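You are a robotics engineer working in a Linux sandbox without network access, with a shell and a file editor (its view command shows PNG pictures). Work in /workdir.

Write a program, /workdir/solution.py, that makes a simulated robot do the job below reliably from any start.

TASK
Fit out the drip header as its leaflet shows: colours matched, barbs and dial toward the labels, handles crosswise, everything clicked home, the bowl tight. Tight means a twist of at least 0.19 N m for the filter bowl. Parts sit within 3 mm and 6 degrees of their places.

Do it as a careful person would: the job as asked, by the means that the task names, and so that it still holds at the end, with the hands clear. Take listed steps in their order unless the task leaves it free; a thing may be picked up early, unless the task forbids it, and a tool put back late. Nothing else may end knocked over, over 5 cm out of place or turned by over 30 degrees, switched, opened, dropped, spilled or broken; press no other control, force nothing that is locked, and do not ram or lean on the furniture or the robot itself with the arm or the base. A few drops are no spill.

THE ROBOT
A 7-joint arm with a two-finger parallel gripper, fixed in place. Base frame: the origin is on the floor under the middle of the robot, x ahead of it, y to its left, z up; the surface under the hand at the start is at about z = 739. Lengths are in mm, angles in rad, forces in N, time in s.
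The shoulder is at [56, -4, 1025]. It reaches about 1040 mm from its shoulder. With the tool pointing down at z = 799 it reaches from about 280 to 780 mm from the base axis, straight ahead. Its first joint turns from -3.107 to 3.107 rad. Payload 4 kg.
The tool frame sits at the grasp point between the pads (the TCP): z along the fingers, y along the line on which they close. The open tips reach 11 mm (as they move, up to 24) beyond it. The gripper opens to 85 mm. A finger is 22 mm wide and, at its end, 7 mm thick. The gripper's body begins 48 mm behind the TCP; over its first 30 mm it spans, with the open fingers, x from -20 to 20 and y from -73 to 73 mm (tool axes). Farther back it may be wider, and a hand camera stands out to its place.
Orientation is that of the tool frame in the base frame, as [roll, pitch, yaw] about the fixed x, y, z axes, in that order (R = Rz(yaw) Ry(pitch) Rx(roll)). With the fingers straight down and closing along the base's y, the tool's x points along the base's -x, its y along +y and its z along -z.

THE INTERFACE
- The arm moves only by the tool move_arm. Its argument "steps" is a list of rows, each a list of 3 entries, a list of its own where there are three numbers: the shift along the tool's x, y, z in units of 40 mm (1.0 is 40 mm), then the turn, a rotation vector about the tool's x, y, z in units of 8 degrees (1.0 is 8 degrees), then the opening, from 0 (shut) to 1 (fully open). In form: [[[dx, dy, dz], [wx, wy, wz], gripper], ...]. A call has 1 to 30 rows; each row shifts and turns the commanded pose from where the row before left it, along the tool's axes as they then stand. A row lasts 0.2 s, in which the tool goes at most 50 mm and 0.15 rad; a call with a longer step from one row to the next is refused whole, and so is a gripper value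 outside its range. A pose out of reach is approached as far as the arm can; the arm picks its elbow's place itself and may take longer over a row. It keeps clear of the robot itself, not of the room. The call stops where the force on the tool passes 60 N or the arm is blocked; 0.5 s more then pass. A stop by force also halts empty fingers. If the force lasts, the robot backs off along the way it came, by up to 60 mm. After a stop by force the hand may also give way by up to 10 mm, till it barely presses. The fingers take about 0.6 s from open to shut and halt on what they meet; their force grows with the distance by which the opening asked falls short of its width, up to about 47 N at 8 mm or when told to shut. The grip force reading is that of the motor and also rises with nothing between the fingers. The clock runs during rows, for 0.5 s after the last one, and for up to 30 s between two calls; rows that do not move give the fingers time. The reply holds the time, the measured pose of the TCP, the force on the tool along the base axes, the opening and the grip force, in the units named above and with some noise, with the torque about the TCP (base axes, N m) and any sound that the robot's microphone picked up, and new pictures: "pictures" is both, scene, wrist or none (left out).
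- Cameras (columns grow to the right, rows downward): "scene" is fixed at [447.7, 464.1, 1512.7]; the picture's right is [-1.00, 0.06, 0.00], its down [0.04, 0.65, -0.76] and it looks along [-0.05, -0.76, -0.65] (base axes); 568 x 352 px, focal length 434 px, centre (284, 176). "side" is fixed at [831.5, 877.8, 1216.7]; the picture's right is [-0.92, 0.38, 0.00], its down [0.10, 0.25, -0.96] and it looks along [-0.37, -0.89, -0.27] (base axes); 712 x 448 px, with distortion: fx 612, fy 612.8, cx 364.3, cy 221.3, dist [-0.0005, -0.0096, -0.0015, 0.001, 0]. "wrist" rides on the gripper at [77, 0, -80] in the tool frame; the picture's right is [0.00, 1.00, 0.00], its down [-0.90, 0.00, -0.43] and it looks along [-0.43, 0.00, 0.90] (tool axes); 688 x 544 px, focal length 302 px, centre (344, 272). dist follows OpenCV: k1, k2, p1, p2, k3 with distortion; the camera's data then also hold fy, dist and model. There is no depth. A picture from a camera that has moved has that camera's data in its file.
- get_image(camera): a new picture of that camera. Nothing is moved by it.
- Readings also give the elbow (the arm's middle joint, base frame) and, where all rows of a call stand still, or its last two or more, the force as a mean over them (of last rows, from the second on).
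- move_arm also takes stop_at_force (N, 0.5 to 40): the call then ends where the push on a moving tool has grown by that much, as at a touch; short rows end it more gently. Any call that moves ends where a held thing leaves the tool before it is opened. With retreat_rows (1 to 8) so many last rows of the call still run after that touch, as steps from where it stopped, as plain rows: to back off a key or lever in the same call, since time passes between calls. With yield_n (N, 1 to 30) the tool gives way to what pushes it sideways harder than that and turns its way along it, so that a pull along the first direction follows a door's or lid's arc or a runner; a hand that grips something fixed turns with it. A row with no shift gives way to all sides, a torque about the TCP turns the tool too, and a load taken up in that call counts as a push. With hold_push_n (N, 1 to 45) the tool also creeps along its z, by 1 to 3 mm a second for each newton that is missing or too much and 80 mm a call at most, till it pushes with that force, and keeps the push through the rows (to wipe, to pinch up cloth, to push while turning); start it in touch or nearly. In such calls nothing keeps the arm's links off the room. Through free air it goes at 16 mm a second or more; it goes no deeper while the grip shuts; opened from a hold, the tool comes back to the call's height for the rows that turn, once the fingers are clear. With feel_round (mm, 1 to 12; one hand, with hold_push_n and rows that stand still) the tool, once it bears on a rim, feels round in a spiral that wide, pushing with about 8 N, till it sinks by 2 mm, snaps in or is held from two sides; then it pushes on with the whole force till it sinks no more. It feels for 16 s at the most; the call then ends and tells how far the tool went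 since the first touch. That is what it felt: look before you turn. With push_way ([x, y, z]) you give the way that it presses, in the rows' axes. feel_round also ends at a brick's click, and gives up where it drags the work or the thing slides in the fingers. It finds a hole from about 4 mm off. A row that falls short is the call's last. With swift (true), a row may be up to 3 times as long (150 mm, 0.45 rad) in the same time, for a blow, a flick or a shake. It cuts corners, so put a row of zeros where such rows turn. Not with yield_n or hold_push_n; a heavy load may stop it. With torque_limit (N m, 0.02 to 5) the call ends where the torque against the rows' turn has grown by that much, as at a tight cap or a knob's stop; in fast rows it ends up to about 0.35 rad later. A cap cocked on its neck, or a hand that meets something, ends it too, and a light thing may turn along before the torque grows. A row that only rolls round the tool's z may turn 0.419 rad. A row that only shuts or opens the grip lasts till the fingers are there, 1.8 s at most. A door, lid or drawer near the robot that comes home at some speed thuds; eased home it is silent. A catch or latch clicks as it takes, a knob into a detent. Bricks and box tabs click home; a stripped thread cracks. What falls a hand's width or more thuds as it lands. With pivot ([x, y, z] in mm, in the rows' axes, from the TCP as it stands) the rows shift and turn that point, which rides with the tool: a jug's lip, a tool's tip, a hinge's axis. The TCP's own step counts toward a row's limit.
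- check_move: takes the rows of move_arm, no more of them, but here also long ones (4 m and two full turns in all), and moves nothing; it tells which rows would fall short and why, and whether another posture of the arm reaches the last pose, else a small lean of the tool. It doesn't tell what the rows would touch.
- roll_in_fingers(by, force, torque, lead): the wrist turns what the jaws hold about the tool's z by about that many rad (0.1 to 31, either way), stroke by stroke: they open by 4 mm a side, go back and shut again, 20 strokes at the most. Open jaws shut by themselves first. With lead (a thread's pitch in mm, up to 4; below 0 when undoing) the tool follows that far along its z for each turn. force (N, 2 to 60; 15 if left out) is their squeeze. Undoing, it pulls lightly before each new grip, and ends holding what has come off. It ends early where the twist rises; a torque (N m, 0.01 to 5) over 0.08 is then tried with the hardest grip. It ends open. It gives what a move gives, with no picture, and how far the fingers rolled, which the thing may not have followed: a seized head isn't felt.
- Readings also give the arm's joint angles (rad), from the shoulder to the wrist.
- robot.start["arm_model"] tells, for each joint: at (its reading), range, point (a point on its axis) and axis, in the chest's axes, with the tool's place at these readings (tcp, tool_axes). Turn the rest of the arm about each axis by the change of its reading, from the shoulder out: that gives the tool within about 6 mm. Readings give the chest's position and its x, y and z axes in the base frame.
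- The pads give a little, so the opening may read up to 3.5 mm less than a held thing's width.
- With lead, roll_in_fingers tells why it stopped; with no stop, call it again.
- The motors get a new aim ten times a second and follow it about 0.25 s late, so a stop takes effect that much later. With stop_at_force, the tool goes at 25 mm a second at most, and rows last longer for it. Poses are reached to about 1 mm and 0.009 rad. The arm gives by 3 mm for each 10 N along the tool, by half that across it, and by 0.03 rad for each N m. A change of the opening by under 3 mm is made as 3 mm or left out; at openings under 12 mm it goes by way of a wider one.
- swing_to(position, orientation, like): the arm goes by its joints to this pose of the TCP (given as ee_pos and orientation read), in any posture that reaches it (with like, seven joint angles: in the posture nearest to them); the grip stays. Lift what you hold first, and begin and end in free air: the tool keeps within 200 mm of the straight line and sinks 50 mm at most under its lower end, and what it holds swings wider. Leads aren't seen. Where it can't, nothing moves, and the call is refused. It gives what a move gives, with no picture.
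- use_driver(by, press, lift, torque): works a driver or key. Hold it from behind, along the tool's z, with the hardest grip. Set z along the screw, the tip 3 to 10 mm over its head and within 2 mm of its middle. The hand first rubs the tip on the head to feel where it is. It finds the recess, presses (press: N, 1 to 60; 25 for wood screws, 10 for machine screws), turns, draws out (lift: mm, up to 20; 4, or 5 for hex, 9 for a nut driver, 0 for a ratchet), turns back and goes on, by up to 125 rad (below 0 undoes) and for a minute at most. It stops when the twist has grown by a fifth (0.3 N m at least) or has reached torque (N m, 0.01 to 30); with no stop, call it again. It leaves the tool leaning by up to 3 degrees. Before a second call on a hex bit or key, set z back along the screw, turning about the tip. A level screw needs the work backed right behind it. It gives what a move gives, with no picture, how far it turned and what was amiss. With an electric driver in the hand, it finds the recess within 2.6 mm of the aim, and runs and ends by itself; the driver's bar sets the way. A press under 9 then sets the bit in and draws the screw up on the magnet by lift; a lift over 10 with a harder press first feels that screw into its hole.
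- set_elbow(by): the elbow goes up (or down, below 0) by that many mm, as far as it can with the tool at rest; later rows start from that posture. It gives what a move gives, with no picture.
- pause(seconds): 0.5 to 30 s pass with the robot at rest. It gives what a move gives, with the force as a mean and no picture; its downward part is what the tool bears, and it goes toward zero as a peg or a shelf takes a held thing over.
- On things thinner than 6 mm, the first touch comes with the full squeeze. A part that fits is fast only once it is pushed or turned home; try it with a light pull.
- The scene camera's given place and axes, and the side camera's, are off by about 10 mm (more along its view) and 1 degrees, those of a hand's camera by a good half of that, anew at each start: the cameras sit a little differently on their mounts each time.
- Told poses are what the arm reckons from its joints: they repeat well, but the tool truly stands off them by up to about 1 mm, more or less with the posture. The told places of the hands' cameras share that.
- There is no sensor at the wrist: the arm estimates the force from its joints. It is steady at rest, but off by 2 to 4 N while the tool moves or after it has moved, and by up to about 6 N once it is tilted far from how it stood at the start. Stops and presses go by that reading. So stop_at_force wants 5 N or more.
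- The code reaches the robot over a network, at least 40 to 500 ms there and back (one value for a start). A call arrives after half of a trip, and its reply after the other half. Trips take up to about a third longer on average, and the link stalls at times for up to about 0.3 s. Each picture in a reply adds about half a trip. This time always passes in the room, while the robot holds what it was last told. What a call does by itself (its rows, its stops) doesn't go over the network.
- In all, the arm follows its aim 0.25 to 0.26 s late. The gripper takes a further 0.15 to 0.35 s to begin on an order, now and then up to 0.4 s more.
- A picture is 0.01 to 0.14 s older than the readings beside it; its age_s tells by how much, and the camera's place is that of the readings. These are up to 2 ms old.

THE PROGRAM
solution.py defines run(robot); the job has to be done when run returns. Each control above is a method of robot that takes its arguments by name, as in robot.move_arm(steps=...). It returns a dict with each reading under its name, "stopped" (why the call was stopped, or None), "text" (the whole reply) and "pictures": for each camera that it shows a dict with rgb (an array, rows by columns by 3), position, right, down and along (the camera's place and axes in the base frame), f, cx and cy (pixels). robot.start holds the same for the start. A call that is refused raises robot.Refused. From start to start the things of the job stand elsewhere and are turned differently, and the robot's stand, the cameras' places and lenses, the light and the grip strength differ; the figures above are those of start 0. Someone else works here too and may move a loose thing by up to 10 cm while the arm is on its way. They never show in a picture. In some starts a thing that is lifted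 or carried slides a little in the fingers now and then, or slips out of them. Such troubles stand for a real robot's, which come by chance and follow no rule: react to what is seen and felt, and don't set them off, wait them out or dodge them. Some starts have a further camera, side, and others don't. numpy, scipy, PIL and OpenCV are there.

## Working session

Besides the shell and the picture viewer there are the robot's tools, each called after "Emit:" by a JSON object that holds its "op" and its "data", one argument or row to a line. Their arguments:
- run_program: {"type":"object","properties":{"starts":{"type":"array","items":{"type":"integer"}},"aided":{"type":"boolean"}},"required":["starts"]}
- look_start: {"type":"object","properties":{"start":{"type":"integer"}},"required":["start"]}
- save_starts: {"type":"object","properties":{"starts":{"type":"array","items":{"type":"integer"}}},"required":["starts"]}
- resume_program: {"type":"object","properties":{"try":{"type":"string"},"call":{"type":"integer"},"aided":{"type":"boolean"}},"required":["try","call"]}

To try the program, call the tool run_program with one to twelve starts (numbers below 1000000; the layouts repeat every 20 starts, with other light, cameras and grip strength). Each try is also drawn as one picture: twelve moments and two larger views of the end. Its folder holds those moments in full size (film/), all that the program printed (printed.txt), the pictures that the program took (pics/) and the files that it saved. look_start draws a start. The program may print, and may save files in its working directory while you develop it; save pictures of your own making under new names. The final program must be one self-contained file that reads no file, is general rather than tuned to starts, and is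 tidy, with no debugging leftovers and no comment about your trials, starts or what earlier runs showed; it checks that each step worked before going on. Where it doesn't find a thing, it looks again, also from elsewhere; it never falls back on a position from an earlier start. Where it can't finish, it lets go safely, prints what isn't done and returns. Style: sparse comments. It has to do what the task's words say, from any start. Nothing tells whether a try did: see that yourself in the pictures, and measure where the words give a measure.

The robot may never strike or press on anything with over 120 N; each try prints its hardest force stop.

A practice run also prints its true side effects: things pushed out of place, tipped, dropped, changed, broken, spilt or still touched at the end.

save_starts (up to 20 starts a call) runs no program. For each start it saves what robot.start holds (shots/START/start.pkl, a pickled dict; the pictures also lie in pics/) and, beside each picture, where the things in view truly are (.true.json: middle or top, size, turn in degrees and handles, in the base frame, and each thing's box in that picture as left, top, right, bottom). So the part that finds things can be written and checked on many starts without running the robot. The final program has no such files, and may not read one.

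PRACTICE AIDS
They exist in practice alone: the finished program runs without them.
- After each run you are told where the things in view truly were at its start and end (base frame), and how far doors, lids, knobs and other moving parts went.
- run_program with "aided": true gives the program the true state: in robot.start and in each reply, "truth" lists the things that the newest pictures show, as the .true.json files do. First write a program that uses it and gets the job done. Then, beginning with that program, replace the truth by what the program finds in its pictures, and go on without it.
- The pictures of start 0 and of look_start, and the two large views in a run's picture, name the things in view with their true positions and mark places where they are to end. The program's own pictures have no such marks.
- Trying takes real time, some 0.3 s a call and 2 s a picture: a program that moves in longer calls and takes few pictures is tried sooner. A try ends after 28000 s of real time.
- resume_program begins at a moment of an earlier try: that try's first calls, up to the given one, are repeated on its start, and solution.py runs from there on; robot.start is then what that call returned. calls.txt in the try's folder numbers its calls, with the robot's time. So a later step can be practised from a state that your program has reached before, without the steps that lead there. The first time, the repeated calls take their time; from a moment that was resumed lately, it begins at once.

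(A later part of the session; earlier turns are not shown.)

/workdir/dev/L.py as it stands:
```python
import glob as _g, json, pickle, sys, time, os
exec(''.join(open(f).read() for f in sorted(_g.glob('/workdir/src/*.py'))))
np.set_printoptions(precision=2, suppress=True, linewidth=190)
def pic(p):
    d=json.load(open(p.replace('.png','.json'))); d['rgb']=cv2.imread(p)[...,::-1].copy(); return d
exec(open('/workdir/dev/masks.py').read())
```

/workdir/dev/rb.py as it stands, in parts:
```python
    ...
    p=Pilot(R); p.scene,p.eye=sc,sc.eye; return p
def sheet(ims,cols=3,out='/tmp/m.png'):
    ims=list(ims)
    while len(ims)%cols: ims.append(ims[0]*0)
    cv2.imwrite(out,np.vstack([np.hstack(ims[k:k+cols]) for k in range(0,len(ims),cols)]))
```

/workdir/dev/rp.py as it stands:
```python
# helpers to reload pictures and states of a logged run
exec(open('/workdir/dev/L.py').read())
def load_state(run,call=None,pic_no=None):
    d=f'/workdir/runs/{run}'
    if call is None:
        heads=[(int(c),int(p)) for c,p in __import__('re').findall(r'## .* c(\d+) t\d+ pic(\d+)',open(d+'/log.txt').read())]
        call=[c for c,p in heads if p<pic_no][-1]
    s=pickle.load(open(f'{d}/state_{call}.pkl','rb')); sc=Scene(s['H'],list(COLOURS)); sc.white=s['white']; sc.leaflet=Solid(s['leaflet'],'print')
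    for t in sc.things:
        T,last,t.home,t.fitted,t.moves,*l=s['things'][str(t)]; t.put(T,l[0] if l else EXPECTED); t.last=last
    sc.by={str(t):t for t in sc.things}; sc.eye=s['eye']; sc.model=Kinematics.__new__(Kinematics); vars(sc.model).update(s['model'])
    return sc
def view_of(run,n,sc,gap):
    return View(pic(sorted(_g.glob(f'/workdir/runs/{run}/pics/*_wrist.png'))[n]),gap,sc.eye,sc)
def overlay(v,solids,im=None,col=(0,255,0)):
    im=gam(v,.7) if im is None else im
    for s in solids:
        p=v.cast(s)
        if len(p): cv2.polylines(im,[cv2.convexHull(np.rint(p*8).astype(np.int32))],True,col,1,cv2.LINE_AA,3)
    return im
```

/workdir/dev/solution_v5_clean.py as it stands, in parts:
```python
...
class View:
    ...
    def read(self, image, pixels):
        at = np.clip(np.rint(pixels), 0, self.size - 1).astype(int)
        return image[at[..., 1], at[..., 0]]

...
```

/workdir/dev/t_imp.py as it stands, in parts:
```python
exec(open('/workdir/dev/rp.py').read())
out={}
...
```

Emit:
{"op": "run_program", "data": {
  "starts": [74,77,79,81,82,83],
  "aided": true
}}

```text
start 74: the program ran to its end; ended at 1448 s after 669 calls; force stops 0; side effects: none; picture: runs/025_start74/film.png
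truly, at the start (base frame, mm): filter disc pack middle [690.0, -76.0, 771.0], turned -108.0 degrees; red flow cartridge middle [304.0, -479.0, 755.0], turned -149.0 degrees; green flow cartridge middle [134.0, -493.0, 755.0], turned 176.0 degrees; yellow flow cartridge middle [103.0, -660.0, 755.0], turned -144.0 degrees; blue flow cartridge middle [271.0, -367.0, 755.0], turned -74.0 degrees; filter spine middle [648.0, 51.0, 791.0], turned -153.0 degrees; filter bowl middle [646.0, -265.0, 766.0], turned 34.0 degrees; pressure gauge middle [514.0, -122.0, 750.0], turned -114.0 degrees; red line tap middle [444.0, -440.0, 756.0], turned 18.0 degrees; red tap handle middle [30.0, -613.0, 747.0], turned 15.0 degrees; green line tap middle [146.0, -398.0, 753.0], turned 103.0 degrees; green tap handle middle [442.0, -790.0, 747.0], turned 145.0 degrees; yellow line tap middle [561.0, -363.0, 753.0], turned -33.0 degrees; yellow tap handle middle [317.0, -325.0, 747.0], turned 176.0 degrees; blue line tap middle [266.0, -606.0, 753.0], turned 107.0 degrees; blue tap handle middle [208.0, -683.0, 747.0], turned 117.0 degrees
truly, at the end (base frame, mm): filter disc pack middle [576.0, -221.0, 841.0], turned -113.0 degrees; red flow cartridge middle [304.0, -479.0, 755.0], turned -149.0 degrees; green flow cartridge middle [134.0, -493.0, 755.0], turned 176.0 degrees; yellow flow cartridge middle [392.0, -406.0, 813.0], turned -101.0 degrees; blue flow cartridge middle [346.0, -451.0, 813.0], turned -72.0 degrees; filter spine middle [575.0, -221.0, 843.0], turned 178.0 degrees; filter bowl middle [575.0, -221.0, 851.0], turned -116.0 degrees; pressure gauge middle [527.0, -269.0, 832.0], turned -135.0 degrees; red line tap middle [444.0, -440.0, 756.0], turned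 18.0 degrees; red tap handle middle [30.0, -613.0, 747.0], turned 15.0 degrees; green line tap middle [146.0, -398.0, 753.0], turned 103.0 degrees; green tap handle middle [442.0, -790.0, 747.0], turned 145.0 degrees; yellow line tap middle [384.0, -398.0, 829.0], turned -135.0 degrees; yellow tap handle middle [391.0, -405.0, 859.0], turned 45.0 degrees; blue line tap middle [338.0, -443.0, 828.0], turned -133.0 degrees; blue tap handle middle [346.0, -450.0, 858.0], turned -134.0 degrees
yellow tap: the arm stopped on its way: stopped in row 1: the held thing left the tool; the commanded pose is now the measured one
blue tap: the arm stopped: stopped in row 3: the held thing left the tool; the commanded pose is now the measured one
yellow tap: the arm stopped on its way: stopped in row 2: the held thing left the tool; the commanded pose is now the measured one
blue handle: it has turned in the fingers
blue handle: the blue handle has slid too far in the fingers
gauge: the gauge is not seen in its seat
Not fitted: red cartridge, green cartridge, red tap, green tap, yellow tap, red handle, green handle

start 77: the program ran to its end; ended at 929 s after 500 calls; force stops 0; side effects: none; picture: runs/025_start77/film.png
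truly, at the start (base frame, mm): filter disc pack middle [685.0, 432.0, 771.0], turned -36.0 degrees; red flow cartridge middle [517.0, -126.0, 755.0], turned -141.0 degrees; green flow cartridge middle [566.0, -351.0, 755.0], turned -133.0 degrees; yellow flow cartridge middle [823.0, -130.0, 755.0], turned 124.0 degrees; blue flow cartridge middle [639.0, -367.0, 755.0], turned 3.0 degrees; filter spine middle [509.0, 472.0, 791.0], turned -87.0 degrees; filter bowl middle [323.0, 337.0, 766.0], turned 100.0 degrees; pressure gauge middle [399.0, 229.0, 750.0], turned 67.0 degrees; red line tap middle [254.0, -130.0, 753.0], turned 158.0 degrees; red tap handle middle [570.0, -143.0, 747.0], turned 62.0 degrees; green line tap middle [325.0, -301.0, 753.0], turned 116.0 degrees; green tap handle middle [420.0, -75.0, 747.0], turned 93.0 degrees; yellow line tap middle [581.0, 85.0, 753.0], turned 157.0 degrees; yellow tap handle middle [625.0, -15.0, 747.0], turned -107.0 degrees; blue line tap middle [765.0, -273.0, 753.0], turned -134.0 degrees; blue tap handle middle [528.0, -297.0, 747.0], turned 17.0 degrees
truly, at the end (base frame, mm): filter disc pack middle [514.0, 251.0, 841.0], turned -16.0 degrees; red flow cartridge middle [517.0, -126.0, 755.0], turned -141.0 degrees; green flow cartridge middle [566.0, -351.0, 755.0], turned -133.0 degrees; yellow flow cartridge middle [514.0, -10.0, 813.0], turned 105.0 degrees; blue flow cartridge middle [514.0, -74.0, 813.0], turned 15.0 degrees; filter spine middle [513.0, 250.0, 843.0], turned -99.0 degrees; filter bowl middle [513.0, 250.0, 851.0], turned 128.0 degrees; pressure gauge middle [513.0, 182.0, 832.0], turned -90.0 degrees; red line tap middle [254.0, -130.0, 753.0], turned 158.0 degrees; red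 tap handle middle [570.0, -143.0, 747.0], turned 62.0 degrees; green line tap middle [325.0, -301.0, 753.0], turned 116.0 degrees; green tap handle middle [420.0, -75.0, 747.0], turned 93.0 degrees; yellow line tap middle [502.0, -10.0, 828.0], turned -90.0 degrees; yellow tap handle middle [513.0, -10.0, 858.0], turned 90.0 degrees; blue line tap middle [503.0, -74.0, 828.0], turned -89.0 degrees; blue tap handle middle [513.0, -74.0, 858.0], turned -90.0 degrees
Not fitted: red cartridge, green cartridge, red tap, green tap, red handle, green handle

start 79: the program ran to its end; ended at 939 s after 535 calls; force stops 0; side effects: none; picture: runs/025_start79/film.png
truly, at the start (base frame, mm): filter disc pack middle [603.0, 47.0, 771.0], turned 168.0 degrees; red flow cartridge middle [567.0, -29.0, 755.0], turned 100.0 degrees; green flow cartridge middle [748.0, -152.0, 755.0], turned 156.0 degrees; yellow flow cartridge middle [354.0, -226.0, 755.0], turned 139.0 degrees; blue flow cartridge middle [527.0, -236.0, 755.0], turned -19.0 degrees; filter spine middle [564.0, 393.0, 791.0], turned -79.0 degrees; filter bowl middle [352.0, 355.0, 766.0], turned -153.0 degrees; pressure gauge middle [469.0, 387.0, 750.0], turned 77.0 degrees; red line tap middle [573.0, -448.0, 753.0], turned 15.0 degrees; red tap handle middle [271.0, -87.0, 747.0], turned -81.0 degrees; green line tap middle [463.0, -435.0, 753.0], turned 38.0 degrees; green tap handle middle [542.0, -135.0, 747.0], turned 139.0 degrees; yellow line tap middle [637.0, -98.0, 753.0], turned -48.0 degrees; yellow tap handle middle [689.0, -329.0, 747.0], turned 71.0 degrees; blue line tap middle [598.0, -287.0, 753.0], turned -40.0 degrees; blue tap handle middle [393.0, -55.0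, 747.0], turned -55.0 degrees
truly, at the end (base frame, mm): filter disc pack middle [513.0, 251.0, 841.0], turned -146.0 degrees; red flow cartridge middle [567.0, -29.0, 755.0], turned 100.0 degrees; green flow cartridge middle [514.0, 54.0, 813.0], turned 169.0 degrees; yellow flow cartridge middle [514.0, -10.0, 813.0], turned 171.0 degrees; blue flow cartridge middle [527.0, -236.0, 755.0], turned -19.0 degrees; filter spine middle [513.0, 250.0, 843.0], turned -90.0 degrees; filter bowl middle [513.0, 250.0, 851.0], turned 120.0 degrees; pressure gauge middle [513.0, 182.0, 832.0], turned -90.0 degrees; red line tap middle [573.0, -448.0, 753.0], turned 15.0 degrees; red tap handle middle [271.0, -87.0, 747.0], turned -81.0 degrees; green line tap middle [503.0, 54.0, 828.0], turned -89.0 degrees; green tap handle middle [513.0, 54.0, 858.0], turned 91.0 degrees; yellow line tap middle [503.0, -10.0, 828.0], turned -91.0 degrees; yellow tap handle middle [513.0, -10.0, 858.0], turned 91.0 degrees; blue line tap middle [598.0, -287.0, 753.0], turned -40.0 degrees; blue tap handle middle [393.0, -55.0, 747.0], turned -55.0 degrees
Not fitted: red cartridge, blue cartridge, red tap, blue tap, red handle, blue handle

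start 81: the program ran to its end; ended at 1483 s after 804 calls; force stops 0; side effects: dh tap green on the floor; picture: runs/025_start81/film.png
truly, at the start (base frame, mm): filter disc pack middle [600.0, 23.0, 771.0], turned 22.0 degrees; red flow cartridge middle [625.0, -240.0, 755.0], turned 67.0 degrees; green flow cartridge middle [401.0, -20.0, 755.0], turned -31.0 degrees; yellow flow cartridge middle [539.0, -379.0, 755.0], turned -82.0 degrees; blue flow cartridge middle [610.0, -284.0, 755.0], turned 95.0 degrees; filter spine middle [512.0, 348.0, 791.0], turned -95.0 degrees; filter bowl middle [611.0, 292.0, 766.0], turned 94.0 degrees; pressure gauge middle [400.0, 424.0, 750.0], turned 84.0 degrees; red line tap middle [596.0, -340.0, 753.0], turned 91.0 degrees; red tap handle middle [562.0, -569.0, 747.0], turned 148.0 degrees; green line tap middle [627.0, -427.0, 753.0], turned -90.0 degrees; green tap handle middle [373.0, -304.0, 747.0], turned 152.0 degrees; yellow line tap middle [613.0, -113.0, 753.0], turned 70.0 degrees; yellow tap handle middle [757.0, -293.0, 747.0], turned 148.0 degrees; blue line tap middle [245.0, -366.0, 753.0], turned -66.0 degrees; blue tap handle middle [521.0, -431.0, 747.0], turned -155.0 degrees
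truly, at the end (base frame, mm): filter disc pack middle [513.0, 151.0, 841.0], turned 67.0 degrees; red flow cartridge middle [514.0, 18.0, 813.0], turned 84.0 degrees; green flow cartridge middle [514.0, -46.0, 813.0], turned -29.0 degrees; yellow flow cartridge middle [539.0, -379.0, 755.0], turned -82.0 degrees; blue flow cartridge middle [610.0, -284.0, 755.0], turned 95.0 degrees; filter spine middle [513.0, 150.0, 843.0], turned -125.0 degrees; filter bowl middle [513.0, 150.0, 851.0], turned -134.0 degrees; pressure gauge middle [513.0, 82.0, 832.0], turned -90.0 degrees; red line tap middle [502.0, 18.0, 828.0], turned -90.0 degrees; red tap handle middle [513.0, 18.0, 858.0], turned -89.0 degrees; green line tap middle [485.0, -572.0, 13.0], turned 20.0 degrees; green tap handle middle [363.0, -128.0, 747.0], turned -149.0 degrees; yellow line tap middle [613.0, -113.0, 753.0], turned 70.0 degrees; yellow tap handle middle [757.0, -293.0, 747.0], turned 148.0 degrees; blue line tap middle [245.0, -366.0, 753.0], turned -66.0 degrees; blue tap handle middle [521.0, -431.0, 747.0], turned -155.0 degrees
green tap: the arm stopped on its way: stopped in row 12: the held thing left the tool; the commanded pose is now the measured one
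green tap: the green tap is nowhere to be seen
green tap: the green tap is nowhere to be seen
green tap: the green tap is nowhere to be seen
red handle: the fingers missed the red handle
green handle: the green handle is not seen in its seat
green handle: the arm stopped on its way: the held thing left the tool; the commanded pose is now the measured one
green handle: the green handle has slid too far in the fingers
Not fitted: yellow cartridge, blue cartridge, green tap, yellow tap, blue tap, green handle, yellow handle, blue handle

start 82: the program ran to its end; ended at 983 s after 547 calls; force stops 0; side effects: none; picture: runs/025_start82/film.png
truly, at the start (base frame, mm): filter disc pack middle [543.0, -429.0, 771.0], turned 165.0 degrees; red flow cartridge middle [271.0, -573.0, 755.0], turned -103.0 degrees; green flow cartridge middle [-22.0, -499.0, 755.0], turned 104.0 degrees; yellow flow cartridge middle [129.0, -454.0, 755.0], turned 161.0 degrees; blue flow cartridge middle [251.0, -418.0, 755.0], turned -68.0 degrees; filter spine middle [613.0, -12.0, 791.0], turned -106.0 degrees; filter bowl middle [656.0, -205.0, 766.0], turned 160.0 degrees; pressure gauge middle [806.0, -280.0, 750.0], turned -51.0 degrees; red line tap middle [208.0, -783.0, 753.0], turned 43.0 degrees; red tap handle middle [51.0, -439.0, 747.0], turned 119.0 degrees; green line tap middle [26.0, -708.0, 753.0], turned -19.0 degrees; green tap handle middle [140.0, -398.0, 747.0], turned -49.0 degrees; yellow line tap middle [382.0, -756.0, 753.0], turned -127.0 degrees; yellow tap handle middle [201.0, -389.0, 747.0], turned -147.0 degrees; blue line tap middle [203.0, -669.0, 753.0], turned -79.0 degrees; blue tap handle middle [280.0, -252.0, 747.0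], turned -128.0 degrees
truly, at the end (base frame, mm): filter disc pack middle [539.0, -258.0, 841.0], turned -144.0 degrees; red flow cartridge middle [271.0, -573.0, 755.0], turned -103.0 degrees; green flow cartridge middle [401.0, -395.0, 813.0], turned 160.0 degrees; yellow flow cartridge middle [356.0, -441.0, 813.0], turned 175.0 degrees; blue flow cartridge middle [251.0, -418.0, 755.0], turned -68.0 degrees; filter spine middle [540.0, -256.0, 843.0], turned -134.0 degrees; filter bowl middle [540.0, -256.0, 851.0], turned 16.0 degrees; pressure gauge middle [492.0, -305.0, 832.0], turned -136.0 degrees; red line tap middle [208.0, -783.0, 753.0], turned 43.0 degrees; red tap handle middle [51.0, -439.0, 747.0], turned 119.0 degrees; green line tap middle [394.0, -387.0, 828.0], turned -136.0 degrees; green tap handle middle [401.0, -395.0, 858.0], turned -136.0 degrees; yellow line tap middle [349.0, -433.0, 828.0], turned -136.0 degrees; yellow tap handle middle [356.0, -440.0, 858.0], turned -136.0 degrees; blue line tap middle [203.0, -669.0, 753.0], turned -79.0 degrees; blue tap handle middle [280.0, -252.0, 747.0], turned -128.0 degrees
Not fitted: red cartridge, blue cartridge, red tap, blue tap, red handle, blue handle

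start 83: the program ran to its end; ended at 1233 s after 654 calls; force stops 0; side effects: none; picture: runs/025_start83/film.png
truly, at the start (base frame, mm): filter disc pack middle [553.0, -457.0, 771.0], turned -97.0 degrees; red flow cartridge middle [315.0, -415.0, 755.0], turned 120.0 degrees; green flow cartridge middle [441.0, -565.0, 755.0], turned 64.0 degrees; yellow flow cartridge middle [336.0, -679.0, 755.0], turned 52.0 degrees; blue flow cartridge middle [285.0, -670.0, 755.0], turned -21.0 degrees; filter spine middle [648.0, -82.0, 791.0], turned -110.0 degrees; filter bowl middle [419.0, -185.0, 766.0], turned 73.0 degrees; pressure gauge middle [782.0, -32.0, 750.0], turned 124.0 degrees; red line tap middle [365.0, -630.0, 753.0], turned -118.0 degrees; red tap handle middle [24.0, -721.0, 747.0], turned -103.0 degrees; green line tap middle [308.0, -737.0, 753.0], turned 130.0 degrees; green tap handle middle [242.0, -712.0, 747.0], turned 145.0 degrees; yellow line tap middle [88.0, -430.0, 753.0], turned -159.0 degrees; yellow tap handle middle [357.0, -834.0, 747.0], turned -150.0 degrees; blue line tap middle [487.0, -517.0, 753.0], turned 176.0 degrees; blue tap handle middle [162.0, -480.0, 747.0], turned 170.0 degrees
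truly, at the end (base frame, mm): filter disc pack middle [576.0, -292.0, 841.0], turned -61.0 degrees; red flow cartridge middle [333.0, -403.0, 746.0], turned 122.0 degrees; green flow cartridge middle [441.0, -565.0, 755.0], turned 64.0 degrees; yellow flow cartridge middle [391.0, -476.0, 813.0], turned 68.0 degrees; filter spine middle [575.0, -292.0, 843.0], turned -124.0 degrees; filter bowl middle [575.0, -292.0, 851.0], turned 83.0 degrees; pressure gauge middle [527.0, -340.0, 832.0], turned -135.0 degrees; red line tap middle [365.0, -630.0, 753.0], turned -118.0 degrees; red tap handle middle [24.0, -721.0, 747.0], turned -103.0 degrees; green line tap middle [308.0, -737.0, 753.0], turned 130.0 degrees; green tap handle middle [242.0, -712.0, 747.0], turned 145.0 degrees; yellow line tap middle [384.0, -469.0, 828.0], turned -135.0 degrees; yellow tap handle middle [391.0, -476.0, 858.0], turned 46.0 degrees; blue line tap middle [338.0, -514.0, 828.0], turned -135.0 degrees; blue tap handle middle [346.0, -521.0, 858.0], turned 46.0 degrees; filter parts holder middle [635.0, -120.0, 749.0], turned -110.0 degrees
blue tap: the arm stopped on its way: stopped in row 5: the held thing left the tool; the commanded pose is now the measured one
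gauge: the gauge is not seen in its seat
Not fitted: red cartridge, green cartridge, red tap, green tap, red handle, green handle
```

```bash
cd /workdir; for s in 74 77 79 81 82 83; do echo "=== $s"; awk '/^## gauge/{p=1} /^## spine/{p=0} p' runs/025_start$s/log.txt | grep -vE 'hover|  down|hold_push_n., 5|picked' | sed 's/the force on the tool changed.*//; s/stopped in row//; s/ \+/ /g' | cut -c1-150; done
```

```text
=== 74
## gauge c462 t949 pic105 cpu118
 plan gauge s8.0 60/38 w45 tcp[-5.9 12.2 60.1] open63 up0.00 cpu1.7
 REFUSED swing_to it found no way there; nothing [0.44, 0.16, 0.09, 2.27, -1.7, -0.94, 0.85] [0.13, 0.51, 0.05, 1.68, -0.56, 0.3, 0.53]
 hold pic109 [err [-0.1 -0.8 0.3] true [ 67.6 0.3 142.1] yaw 60 tilt 0]
 in foot 59.7
 let go 0.1
 measure pic113 0.66 [68.5 0. 59.1] rv[-0.1 -0. 58.3] [err [ 0.3 -1. -0. ] true [68.3 1. 94.1] yaw 60 tilt 0]
## gauge c497 t1018 pic113 cpu123
 plan gauge F0.5 0/0 w22 tcp[ 0. 0. 54.4] open40 up1.00 cpu0.3
 SQUARED 58.3 -> -0.1 None
 measure pic117 0.34 [67.6 -0.9 58.7] rv[-0.1 -0.1 1.1] [err [-0. -1.2 -0.4] true [67.6 0.3 94.1] yaw 0 tilt 0]
 TROUBLE <run_path>.Trouble: the gauge is not seen in its seat @ ['new', 'advance', 'square', 'leave', 'inspect']
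## gauge c516 t1056 pic117 cpu125
 STUDY gauge pic118-120 t1077 cpu5 0.96>1.00 [67.5 -0.9 57.8] rv[-0.2 -0.1 0.5] up1.00 apart 2 [err [-0.1 -1.2 -1.3] true [67.6 0.3 94.1] yaw 0 tilt 0
 c529 t1092 ('stop_at_force', 7) tcp [ 66.9 -0.3 152.8] F [-0. 1. -1.] gap 0.0 15: 
 c530 t1094 ('hold_push_n', 34) tcp [ 67. -1. 151.1] F [-4. 3. 33.] gap 0.0 heard: snap
 pressed foot 58.1 click True
 measure pic123 0.64 [67.9 -0.5 56.2] rv[-0.2 -0.1 -0.6] [err [ 0.3 -0.7 -1.9] true [67.6 0.3 93.1] yaw 0 tilt 0]
 -> gauge home True fitted True
=== 77
## gauge c316 t530 pic63 cpu69
 plan gauge s8.0 38/52 w45 tcp[ 0. -17.7 54.3] open63 up-0.00 cpu1.2
 REFUSED swing_to it found no way there; nothing [1.03, 0.49, -0.12, 2.17, -2.04, -0.82, 0.7] [0.97, 0.51, -0.08, 1.94, -0.54, 0.24, 0.82]
 REFUSED swing_to it found no way there; nothing [0.97, 0.5, -0.14, 2.05, -1.31, -0.3, 0.78] [0.97, 0.51, -0.08, 1.94, -0.54, 0.24, 0.82]
 hold pic67 [err [-0.6 -0.5 0.5] true [ 67.8 0.9 142. ] yaw -45 tilt 1]
 c341 t572 ('stop_at_force', 8) foot [68.2 -0.4 59.5] F [-0. -1. 3.] gap 44.9 12: 
 in foot 59.6
 let go -0.0
 measure pic71 0.63 [67.4 -0.4 58.8] rv[ -0.2 0.1 -45.5] [err [-1.3 -0.3 -0.2] true [68.8 -0.1 94. ] yaw -45 tilt 0]
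## gauge c352 t590 pic71 cpu72
 plan gauge F0.5 0/0 w22 tcp[ 0. 0. 54.4] open40 up1.00 cpu0.2
 SQUARED -45.5 -> -0.1 None
 measure pic75 0.41 [67.9 -0.3 57.9] rv[-0.2 0.1 -0.2] [err [-0.8 -0.1 -1.1] true [68.8 -0.1 94. ] yaw -0 tilt 0]
## gauge c366 t614 pic75 cpu74
 c370 t624 ('stop_at_force', 7) tcp [ 68. 0.9 152.7] F [-0. 0. -0.] gap 0.0 14: 
 c371 t626 ('hold_push_n', 34) tcp [ 68.3 0.2 151.3] F [-3. -2. 34.] gap 0.0 heard: snap
 pressed foot 58.4 click True
 measure pic78 0.62 [68.4 -0. 56.6] rv[-0.2 0.1 0.2] [err [-0.3 0.1 -1.4] true [68.8 -0.1 93. ] yaw -0 tilt 0]
 -> gauge home True fitted True
=== 79
## gauge c316 t514 pic65 cpu65
 plan gauge s8.2 0/0 w45 tcp[ 0. 15.2 47.5] open63 up-0.00 cpu1.4
 hold pic69 [err [-0.1 -0.5 -0.3] true [ 46.4 -138.4 60.9] yaw -30 tilt 90]
 let go 0.1
## gauge c337 t551 pic69 cpu68
 plan gauge s6.7 52/38 w45 tcp[ 0. 13.9 60.3] open63 up0.00 cpu0.7
 hold pic73 SLID [-0. 0. 0.] [-2.7 -0. 2.1] [err [-0.9 0.3 0.5] true [ 68.5 -0.5 141.9] yaw -45 tilt 5]
 c361 t590 ('stop_at_force', 8) foot [67.7 0.4 60. ] F [ 3. -0. 0.] gap 45.0 12: 
 in foot 60.2
 let go -0.1
 measure pic77 0.76 [67.7 -0.4 59.1] rv[ -0. 0. -45.1] [err [-0.9 -1. 0.2] true [68.5 0.5 93.9] yaw -45 tilt 0]
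## gauge c371 t606 pic77 cpu72
 plan gauge F0.5 0/0 w22 tcp[ 0. 0. 54.4] open40 up1.00 cpu0.2
 SQUARED -45.1 -> -0.3 None
 measure pic81 0.44 [67.7 -0.7 58.3] rv[-0.1 0.1 -0.3] [err [-0.8 -1.3 -0.6] true [68.5 0.5 93.9] yaw -0 tilt 0]
## gauge c385 t630 pic81 cpu74
 c392 t642 ('stop_at_force', 7) tcp [ 67.6 -0.7 152.3] F [-0. -0. -0.] gap 0.0 14: 
 c393 t644 ('hold_push_n', 34) tcp [ 68.1 -1.5 150.7] F [-2. -2. 33.] gap 0.0 heard: snap
 pressed foot 57.9 click True
 measure pic84 0.62 [68.5 0.5 56.6] rv[-0.1 0.1 0.8] [err [ 0.1 -0.1 -1.3] true [68.5 0.5 92.9] yaw -0 tilt 0]
 -> gauge home True fitted True
=== 81
## gauge c592 t1014 pic155 cpu88
 STUDY green handle pic156-158 t1028 cpu2 0.92>0.92 [ 277.7 -150.4 17.3] rv[ -89.4 -156.2 -0.1] up-1.00 apart 17 [err [-0.5 -0.4 0.7] true [ 278.2 -15
 plan gauge s8.1 0/0 w45 tcp[ 0. 15.2 47.5] open63 up0.00 cpu1.6
 hold pic162 SLID [-1. 0. 2.] [ 0. -0. 1.7] [err [ 0.6 -1.8 -1.4] true [-160.8 -141.9 60. ] yaw -51 tilt 88]
 let go -0.2
## gauge c619 t1066 pic162 cpu95
 plan gauge s6.7 60/30 w45 tcp[ 0. 12.2 61.4] open63 up0.00 cpu0.8
 hold pic166 [err [ 0. 0.1 -0.4] true [ 67.3 0.1 142. ] yaw 60 tilt 0]
 c639 t1113 ('stop_at_force', 8) foot [68.3 -0.3 59.6] F [-2. -3. 1.] gap 44.8 12: 
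 in foot 59.6
 let go 0.0
 measure pic170 0.76 [68.5 -0.7 58.5] rv[-0. 0. 60.6] [err [ 0.3 -0.7 -0.5] true [68.3 0.1 94. ] yaw 60 tilt 0]
## gauge c649 t1132 pic170 cpu101
 plan gauge F0.7 0/0 w22 tcp[ 0. 0. 61.2] open40 up1.00 cpu0.3
 SQUARED 60.6 -> -0.1 None
 measure pic174 0.53 [68.2 0.2 57.5] rv[-0. -0. 0.4] [err [-0.1 0.1 -1.6] true [68.3 0.1 94. ] yaw -0 tilt 0]
## gauge c667 t1171 pic174 cpu103
 c675 t1187 ('stop_at_force', 7) tcp [ 67.9 0.9 152.3] F [-1. -2. 1.] gap 0.0 13: 
 c676 t1189 ('hold_push_n', 34) tcp [ 67.5 0.5 150.5] F [-4. -2. 35.] gap 0.0 heard: snap
 pressed foot 57.7 click True
 measure pic177 0.68 [68.2 0.3 55.9] rv[-0.1 -0. 0.5] [err [-0. 0.2 -2.1] true [68.3 0.1 93. ] yaw -0 tilt 0]
 -> gauge home True fitted True
=== 82
## gauge c339 t562 pic65 cpu63
 plan gauge s7.2 60/38 w45 tcp[-5.9 12.2 60.1] open63 up0.00 cpu1.4
 REFUSED swing_to it found no way there; nothing [-0.61, 0.84, 0.1, 1.28, 1.72, -0.82, -1.29] [-0.46, 0.84, 0.05, 1.02, 1.14, 0.56, -0.5]
 hold pic69 [err [-0.2 -0.5 0.8] true [ 69.3 -0.2 140.9] yaw 45 tilt 1]
 c367 t608 ('stop_at_force', 8) foot [68.4 -0.1 59.9] F [-2. 0. 2.] gap 44.8 12: 
 in foot 60.0
 let go -0.1
 measure pic73 0.78 [68.8 -0.5 58.8] rv[-0.1 -0. 44.7] [err [ 0.3 -1. -0.2] true [68.6 0.5 93.9] yaw 45 tilt 0]
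## gauge c378 t625 pic73 cpu67
 plan gauge F0.5 0/0 w22 tcp[ 0. 0. 54.4] open40 up1.00 cpu0.2
 SQUARED 44.7 -> -0.1 None
 measure pic77 0.38 [68.4 -0.3 57.2] rv[-0.1 -0. -0.3] [err [-0.9 -0.1 -1.7] true [69.3 -0.2 93.9] yaw -1 tilt 0]
## gauge c395 t656 pic77 cpu69
 c402 t671 ('stop_at_force', 7) tcp [ 68.8 -0.1 152.8] F [-1. 1. 2.] gap 0.0 13: 
 c403 t673 ('hold_push_n', 34) tcp [ 68.4 -0.3 151.4] F [-4. 2. 32.] gap 0.0 heard: snap
 pressed foot 58.6 click True
 measure pic80 0.74 [68.2 -0.5 56.2] rv[-0.1 -0.1 -1. ] [err [-0.4 -1.1 -1.7] true [68.6 0.5 92.9] yaw -1 tilt 0]
 -> gauge home True fitted True
=== 83
## gauge c378 t674 pic77 cpu81
 plan gauge s8.2 7/8 w45 tcp[ 1.2 15. 44.9] open63 up-0.00 cpu0.9
 hold pic81 [err [ 0.1 -0. 0.1] true [ -98.2 -207.2 60. ] yaw -75 tilt 90]
 c396 t703 ('stop_at_force', 7) foot [ -64.2 -198.3 11. ] F [-0. 1. 4.] gap 44.8 14: 
 let go -0.2
## gauge c399 t707 pic81 cpu83
 plan gauge s6.7 52/38 w45 tcp[ 0. 13.9 60.3] open63 up0.00 cpu0.5
 hold pic85 SLID [-11. 0. 11.] [0. 0. 0.] [err [-5. -0.8 -2.7] true [ 57.4 -3.5 143. ] yaw -74 tilt 13]
 c420 t747 ('stop_at_force', 8) foot [68.2 0.9 68.1] F [-0. 1. 3.] gap 44.8 10: 
 NOT in foot 68.0
 c421 t755 ('hold_push_n', 8) ('feel_round', 3) foot [60.5 1.6 52.3] F [1. 3. 3.] gap 44.8 the tool went since the first touch: [4.0, 0.9, -17.8] | 2:
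 NOT in foot 52.2
 hold pic86 SLID [-9. 0. 0.] [-4.1 0. 3.1] [err [6.4 0.7 0.6] true [ 65.2 2.8 126. ] yaw -74 tilt 34]
 c429 t766 ('stop_at_force', 8) foot [67.7 -0.6 59.6] F [-0. 3. 3.] gap 44.8 12: 
 in foot 59.6
 let go 0.0
 measure pic90 -0.34 [68.5 0.2 61. ] rv[ -0. 0. 103.3] [err [ 4.1 -100.9 85. ] true [ 64.5 101.1 11. ] yaw 90 tilt 90]
 TROUBLE <run_path>.Trouble: the gauge is not seen in its seat @ ['new', 'advance', 'carry_out', 'leave', 'inspect']
## gauge c440 t782 pic90 cpu88
 update pic92 disc pack apart 6 up 1.0>1.0 [err [-0.7 -0.2 -0. ] true [138. 102.5 32. ] yaw 32 tilt 0]
 STUDY gauge pic91-94 t809 cpu11 0.81>0.81 [ 29.9 100.7 10.5] rv[69.1 69.5 69.5] up0.00 apart 159 [err [ 0.4 -0.2 -0.6] true [ 64.5 101.1 11. ] yaw 90
 plan gauge s9.1 30/60 w45 tcp[ 0. 20.6 53. ] open63 up0.00 cpu0.8
 hold pic98 [err [-0.2 -0.2 -0.5] true [ 68. 0. 143.] yaw 105 tilt 0]
 c475 t852 ('stop_at_force', 8) foot [68.7 0.5 58.6] F [-3. -0. 0.] gap 44.8 12: 
 in foot 58.6
 let go 0.0
 measure pic102 0.76 [68.2 0. 58.4] rv[ 0.1 0. 105.4] [err [ 0.3 0. -0.6] true [68. 0. 94.] yaw 105 tilt 0]
## gauge c487 t873 pic102 cpu104
 STUDY disc pack pic103-105 t894 cpu2 0.97>0.97 [137.4 102.8 -0.3] rv[ 0. -0.1 131.5] up1.00 apart 0 [err [-0.7 0.2 -0.3] true [138. 102.5 32. ] yaw 3
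 plan gauge F0.5 0/0 w22 tcp[ 0. 0. 54.4] open40 up1.00 cpu0.3
 SQUARED 105.4 -> 0.1 None
 measure pic109 0.47 [68.4 -0.3 57.3] rv[0.1 0.1 0.8] [err [ 0.4 -0.4 -1.7] true [68. 0. 94.] yaw -0 tilt 0]
## gauge c515 t924 pic109 cpu108
 c523 t940 ('stop_at_force', 7) tcp [ 69.3 -0.3 152.3] F [-1. 1. 3.] gap 0.0 14: 
 c524 t942 ('hold_push_n', 34) tcp [ 69.2 -0.8 151.1] F [-4. 3. 33.] gap 0.0 heard: snap
 pressed foot 58.2 click True
 measure pic112 0.66 [68.4 0.4 56.4] rv[0. 0.1 0.6] [err [ 0.4 0.3 -1.6] true [68. 0. 93.] yaw -0 tilt 0]
 -> gauge home True fitted True
```

```bash
cd /workdir; export OMP_NUM_THREADS=1; grep -B12 -A6 -m1 'TROUBLE' runs/025_start81/log.txt | sed 's/the force on the tool changed.*//; s/ \+/ /g' | cut -c1-210; echo; grep -E 'SQUARED|tap.*fitted|TROUBLE' runs/025_start*/log.txt | sed 's/runs.025_start//; s/.log.txt//; s/<run_path>.//; s/ \+/ /g' | cut -c1-130 | grep -v 'gauge' | head -50
cat > /tmp/a.py <<'E'
exec(open('/workdir/dev/rp.py').read())
fs=sorted(_g.glob('/workdir/runs/025_start83/pics/*_wrist.png')); ims=[]
for n in (84,85,86,87):
    im=cv2.imread(fs[n])[130:500,194:494]; im=(255*(im/255.)**.6).astype(np.uint8).copy(); cv2.putText(im,f'{n}',(4,14),0,.5,(0,255,255)); ims.append(im)
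cv2.imwrite('/tmp/m.png',np.hstack(ims))
E
python3 /tmp/a.py
```

```text
 c203 t339 ('hold_push_n', 5) tcp [131.9 -0.1 134.3] F [-4. -1. 6.] gap 13.6 
 pressed foot 58.9 click True
 measure pic38 0.88 [132. 0.3 56.2] rv[-0.1 -0.2 0.2] [err [-0.3 0.6 -2.3] true [132.3 -11. 89. ] yaw -0 tilt 0]
 -> red tap home True fitted True
## green tap c207 t342 pic38 cpu53
 plan green tap s4.4 46/45 w34 tcp[12. 3.2 29.4] open52 up-0.01 cpu0.7
 hover pic39 moved [-0.2 0.3 -1.3] apart 2.3 score 0.83 [err [ 0.1 0.1 -1.6] true [577.3 113.9 14. ] yaw -0 tilt 90] 
 down pic40 moved [ 0. -0.4 0.2] apart 0.8 score 0.74 [err [ 0.1 -0.3 -1.5] true [577.3 113.9 14. ] yaw -0 tilt 90] 
 picked gap 32.8 edges 244
 REFUSED swing_to it found no way there; nothing [-0.67, 0.91, 0.36, 1.5, 1.62, -0.83, -1.14] [-0.46, 1.0, 0.17, 1.23, 1.22, 0.22, 0.03]
 REFUSED swing_to it found no way there; nothing [-0.47, 0.98, 0.45, 1.37, 1.36, -0.41, -0.61] [-0.46, 1.0, 0.17, 1.23, 1.22, 0.22, 0.03]
 c228 t371 foot [568.6 148.6 86.6] F [-1. -1. -2.] gap 0.0 heard: thud | stopped in row 12: the held thing left the tool; the commanded pose is now the measured one
 TROUBLE <run_path>.Trouble: the arm stopped on its way: stopped in row 12: the held thing left the tool; the commanded pose is now the measured one @ ['new', 'advance', 'carry_out', 'carry', 'go_near', 'travel
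 let go 86.6
 c229 t372 foot [568.4 148.7 86.6] F [-0. -1. -3.] gap 46.4 heard: thud, thud
## green tap c229 t372 pic41 cpu55
 STUDY green tap pic42-44 t392 cpu1 -0.59>-0.59 LOST [err [-149.2 182.1 756.5] true [ 722.3 -28.2 -726. ] yaw 110 tilt 90]
 TROUBLE <run_path>.Stuck: the green tap is nowhere to be seen @ ['new', 'advance', 'find']
## green tap c282 t478 pic62 cpu60

74: TROUBLE Trouble: the arm stopped on its way: stopped in row 1: the held thing left the tool; the commanded pose is now the mea
74: TROUBLE Trouble: the arm stopped: stopped in row 3: the held thing left the tool; the commanded pose is now the measured one @
74: TROUBLE Trouble: the arm stopped on its way: stopped in row 2: the held thing left the tool; the commanded pose is now the mea
74: -> blue tap home True fitted True
74: TROUBLE Trouble: it has turned in the fingers @ ['new', 'advance', 'carry_out', 'carry', 'check_hold']
74: TROUBLE Trouble: the blue handle has slid too far in the fingers @ ['new', 'advance', 'carry_out', 'carry']
74: SQUARED 58.3 -> -0.1 None
77: -> yellow tap home True fitted True
77: -> blue tap home True fitted True
77: SQUARED -45.5 -> -0.1 None
79: -> green tap home True fitted True
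79: -> yellow tap home True fitted True
79: SQUARED -45.1 -> -0.3 None
81: -> red tap home True fitted True
81: TROUBLE Trouble: the arm stopped on its way: stopped in row 12: the held thing left the tool; the commanded pose is now the me
81: TROUBLE Stuck: the green tap is nowhere to be seen @ ['new', 'advance', 'find']
81: TROUBLE Stuck: the green tap is nowhere to be seen @ ['new', 'advance', 'find']
81: TROUBLE Stuck: the green tap is nowhere to be seen @ ['new', 'advance', 'find']
81: TROUBLE Trouble: the fingers missed the red handle @ ['new', 'advance', 'carry_out', 'new', 'pick']
81: TROUBLE Trouble: the green handle is not seen in its seat @ ['new', 'advance', 'carry_out', 'leave', 'inspect']
81: TROUBLE Trouble: the arm stopped on its way: the held thing left the tool; the commanded pose is now the measured one @ ['new'
81: TROUBLE Trouble: the green handle has slid too far in the fingers @ ['new', 'advance', 'carry_out', 'carry']
81: SQUARED 60.6 -> -0.1 None
82: -> green tap home True fitted True
82: -> yellow tap home True fitted True
82: SQUARED 44.7 -> -0.1 None
83: -> yellow tap home True fitted True
83: TROUBLE Trouble: the arm stopped on its way: stopped in row 5: the held thing left the tool; the commanded pose is now the mea
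83: SQUARED 5.3 -> -0.1 None
83: -> blue tap home True fitted True
83: SQUARED 105.4 -> 0.1 None
```

View /tmp/m.png

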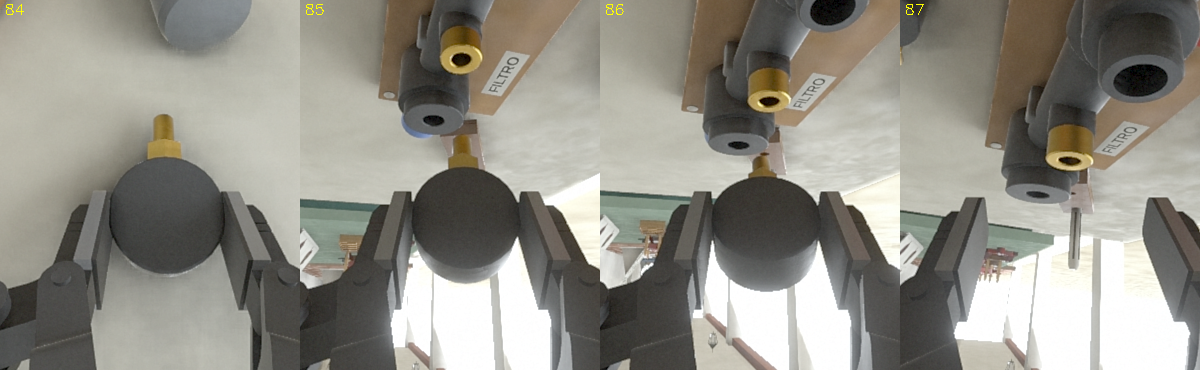

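```bash
cd /workdir && ls && ls src dev && wc -l src/*.py
```

```text
dev
pics
runs
shots
solution.py
src
src_v1
src_v2
src_v3
src_v4
src_v5
start0
state_0.pkl
dev:
L.py
blk.py
build.py
cal004.pkl
cal004b.pkl
cal_0.pkl
cal_10.pkl
cal_13.pkl
cal_14.pkl
cal_21.pkl
cal_22.pkl
cal_23.pkl
cal_24.pkl
cal_27.pkl
cal_28.pkl
cal_29.pkl
cal_30.pkl
cal_31.pkl
cal_32.pkl
cal_35.pkl
cal_36.pkl
cal_37.pkl
cal_38.pkl
cal_39.pkl
cal_5.pkl
cal_6.pkl
carts.py
data.py
dims.py
drop_0.pkl
drop_13.pkl
drop_14.pkl
drop_5.pkl
drops.py
ds.py
ed.py
ev.py
ev.sh
fake.py
gauge_pairs_022.pkl
gauge_pairs_023.pkl
h_data.py
h_drop.py
h_log.py
h_resume.py
h_run.py
h_short.py
h_survey.py
h_x1.py
hdr0.py
hdr1.py
hdr2.py
holds.py
lg.sh
masks.py
mc.py
mcs.sh
mcv.py
mkgauge.py
mkpairs.py
mkscene.py
mont.py
pairs.py
pairs_011.pkl
pairs_012.pkl
pairs_013.pkl
pairs_021.pkl
pairs_022.pkl
pp.py
pushes.py
rb.py
rp.py
scene_0.pkl
scene_10.pkl
scene_13.pkl
scene_14.pkl
scene_21.pkl
scene_22.pkl
scene_23.pkl
scene_24.pkl
scene_27.pkl
scene_28.pkl
scene_29.pkl
scene_30.pkl
scene_31.pkl
scene_32.pkl
scene_35.pkl
scene_36.pkl
scene_37.pkl
scene_38.pkl
scene_39.pkl
scene_5.pkl
scene_6.pkl
show.py
sim.py
solution_v5_clean.py
t_cal.py
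t_dial.py
t_dial2.py
t_gauge.py
t_imp.py
t_imp2.py
t_scene.py
t_wide.py
t_yaw.py
u.py
why.py
x.py
yaws.py

src:
00_base.py
10_arm.py
12_move.py
15_solid.py
16_hand.py
20_view.py
25_fit.py
30_header.py
35_parts.py
40_scene.py
45_slide.py
50_grasp.py
55_pilot.py
60_survey.py
65_plan.py
70_job.py
    96 src/00_base.py
    83 src/10_arm.py
    63 src/12_move.py
    50 src/15_solid.py
    56 src/16_hand.py
   159 src/20_view.py
   113 src/25_fit.py
   114 src/30_header.py
   233 src/35_parts.py
   343 src/40_scene.py
    66 src/45_slide.py
    79 src/50_grasp.py
   113 src/55_pilot.py
    96 src/60_survey.py
   179 src/65_plan.py
   443 src/70_job.py
  2286 total
```

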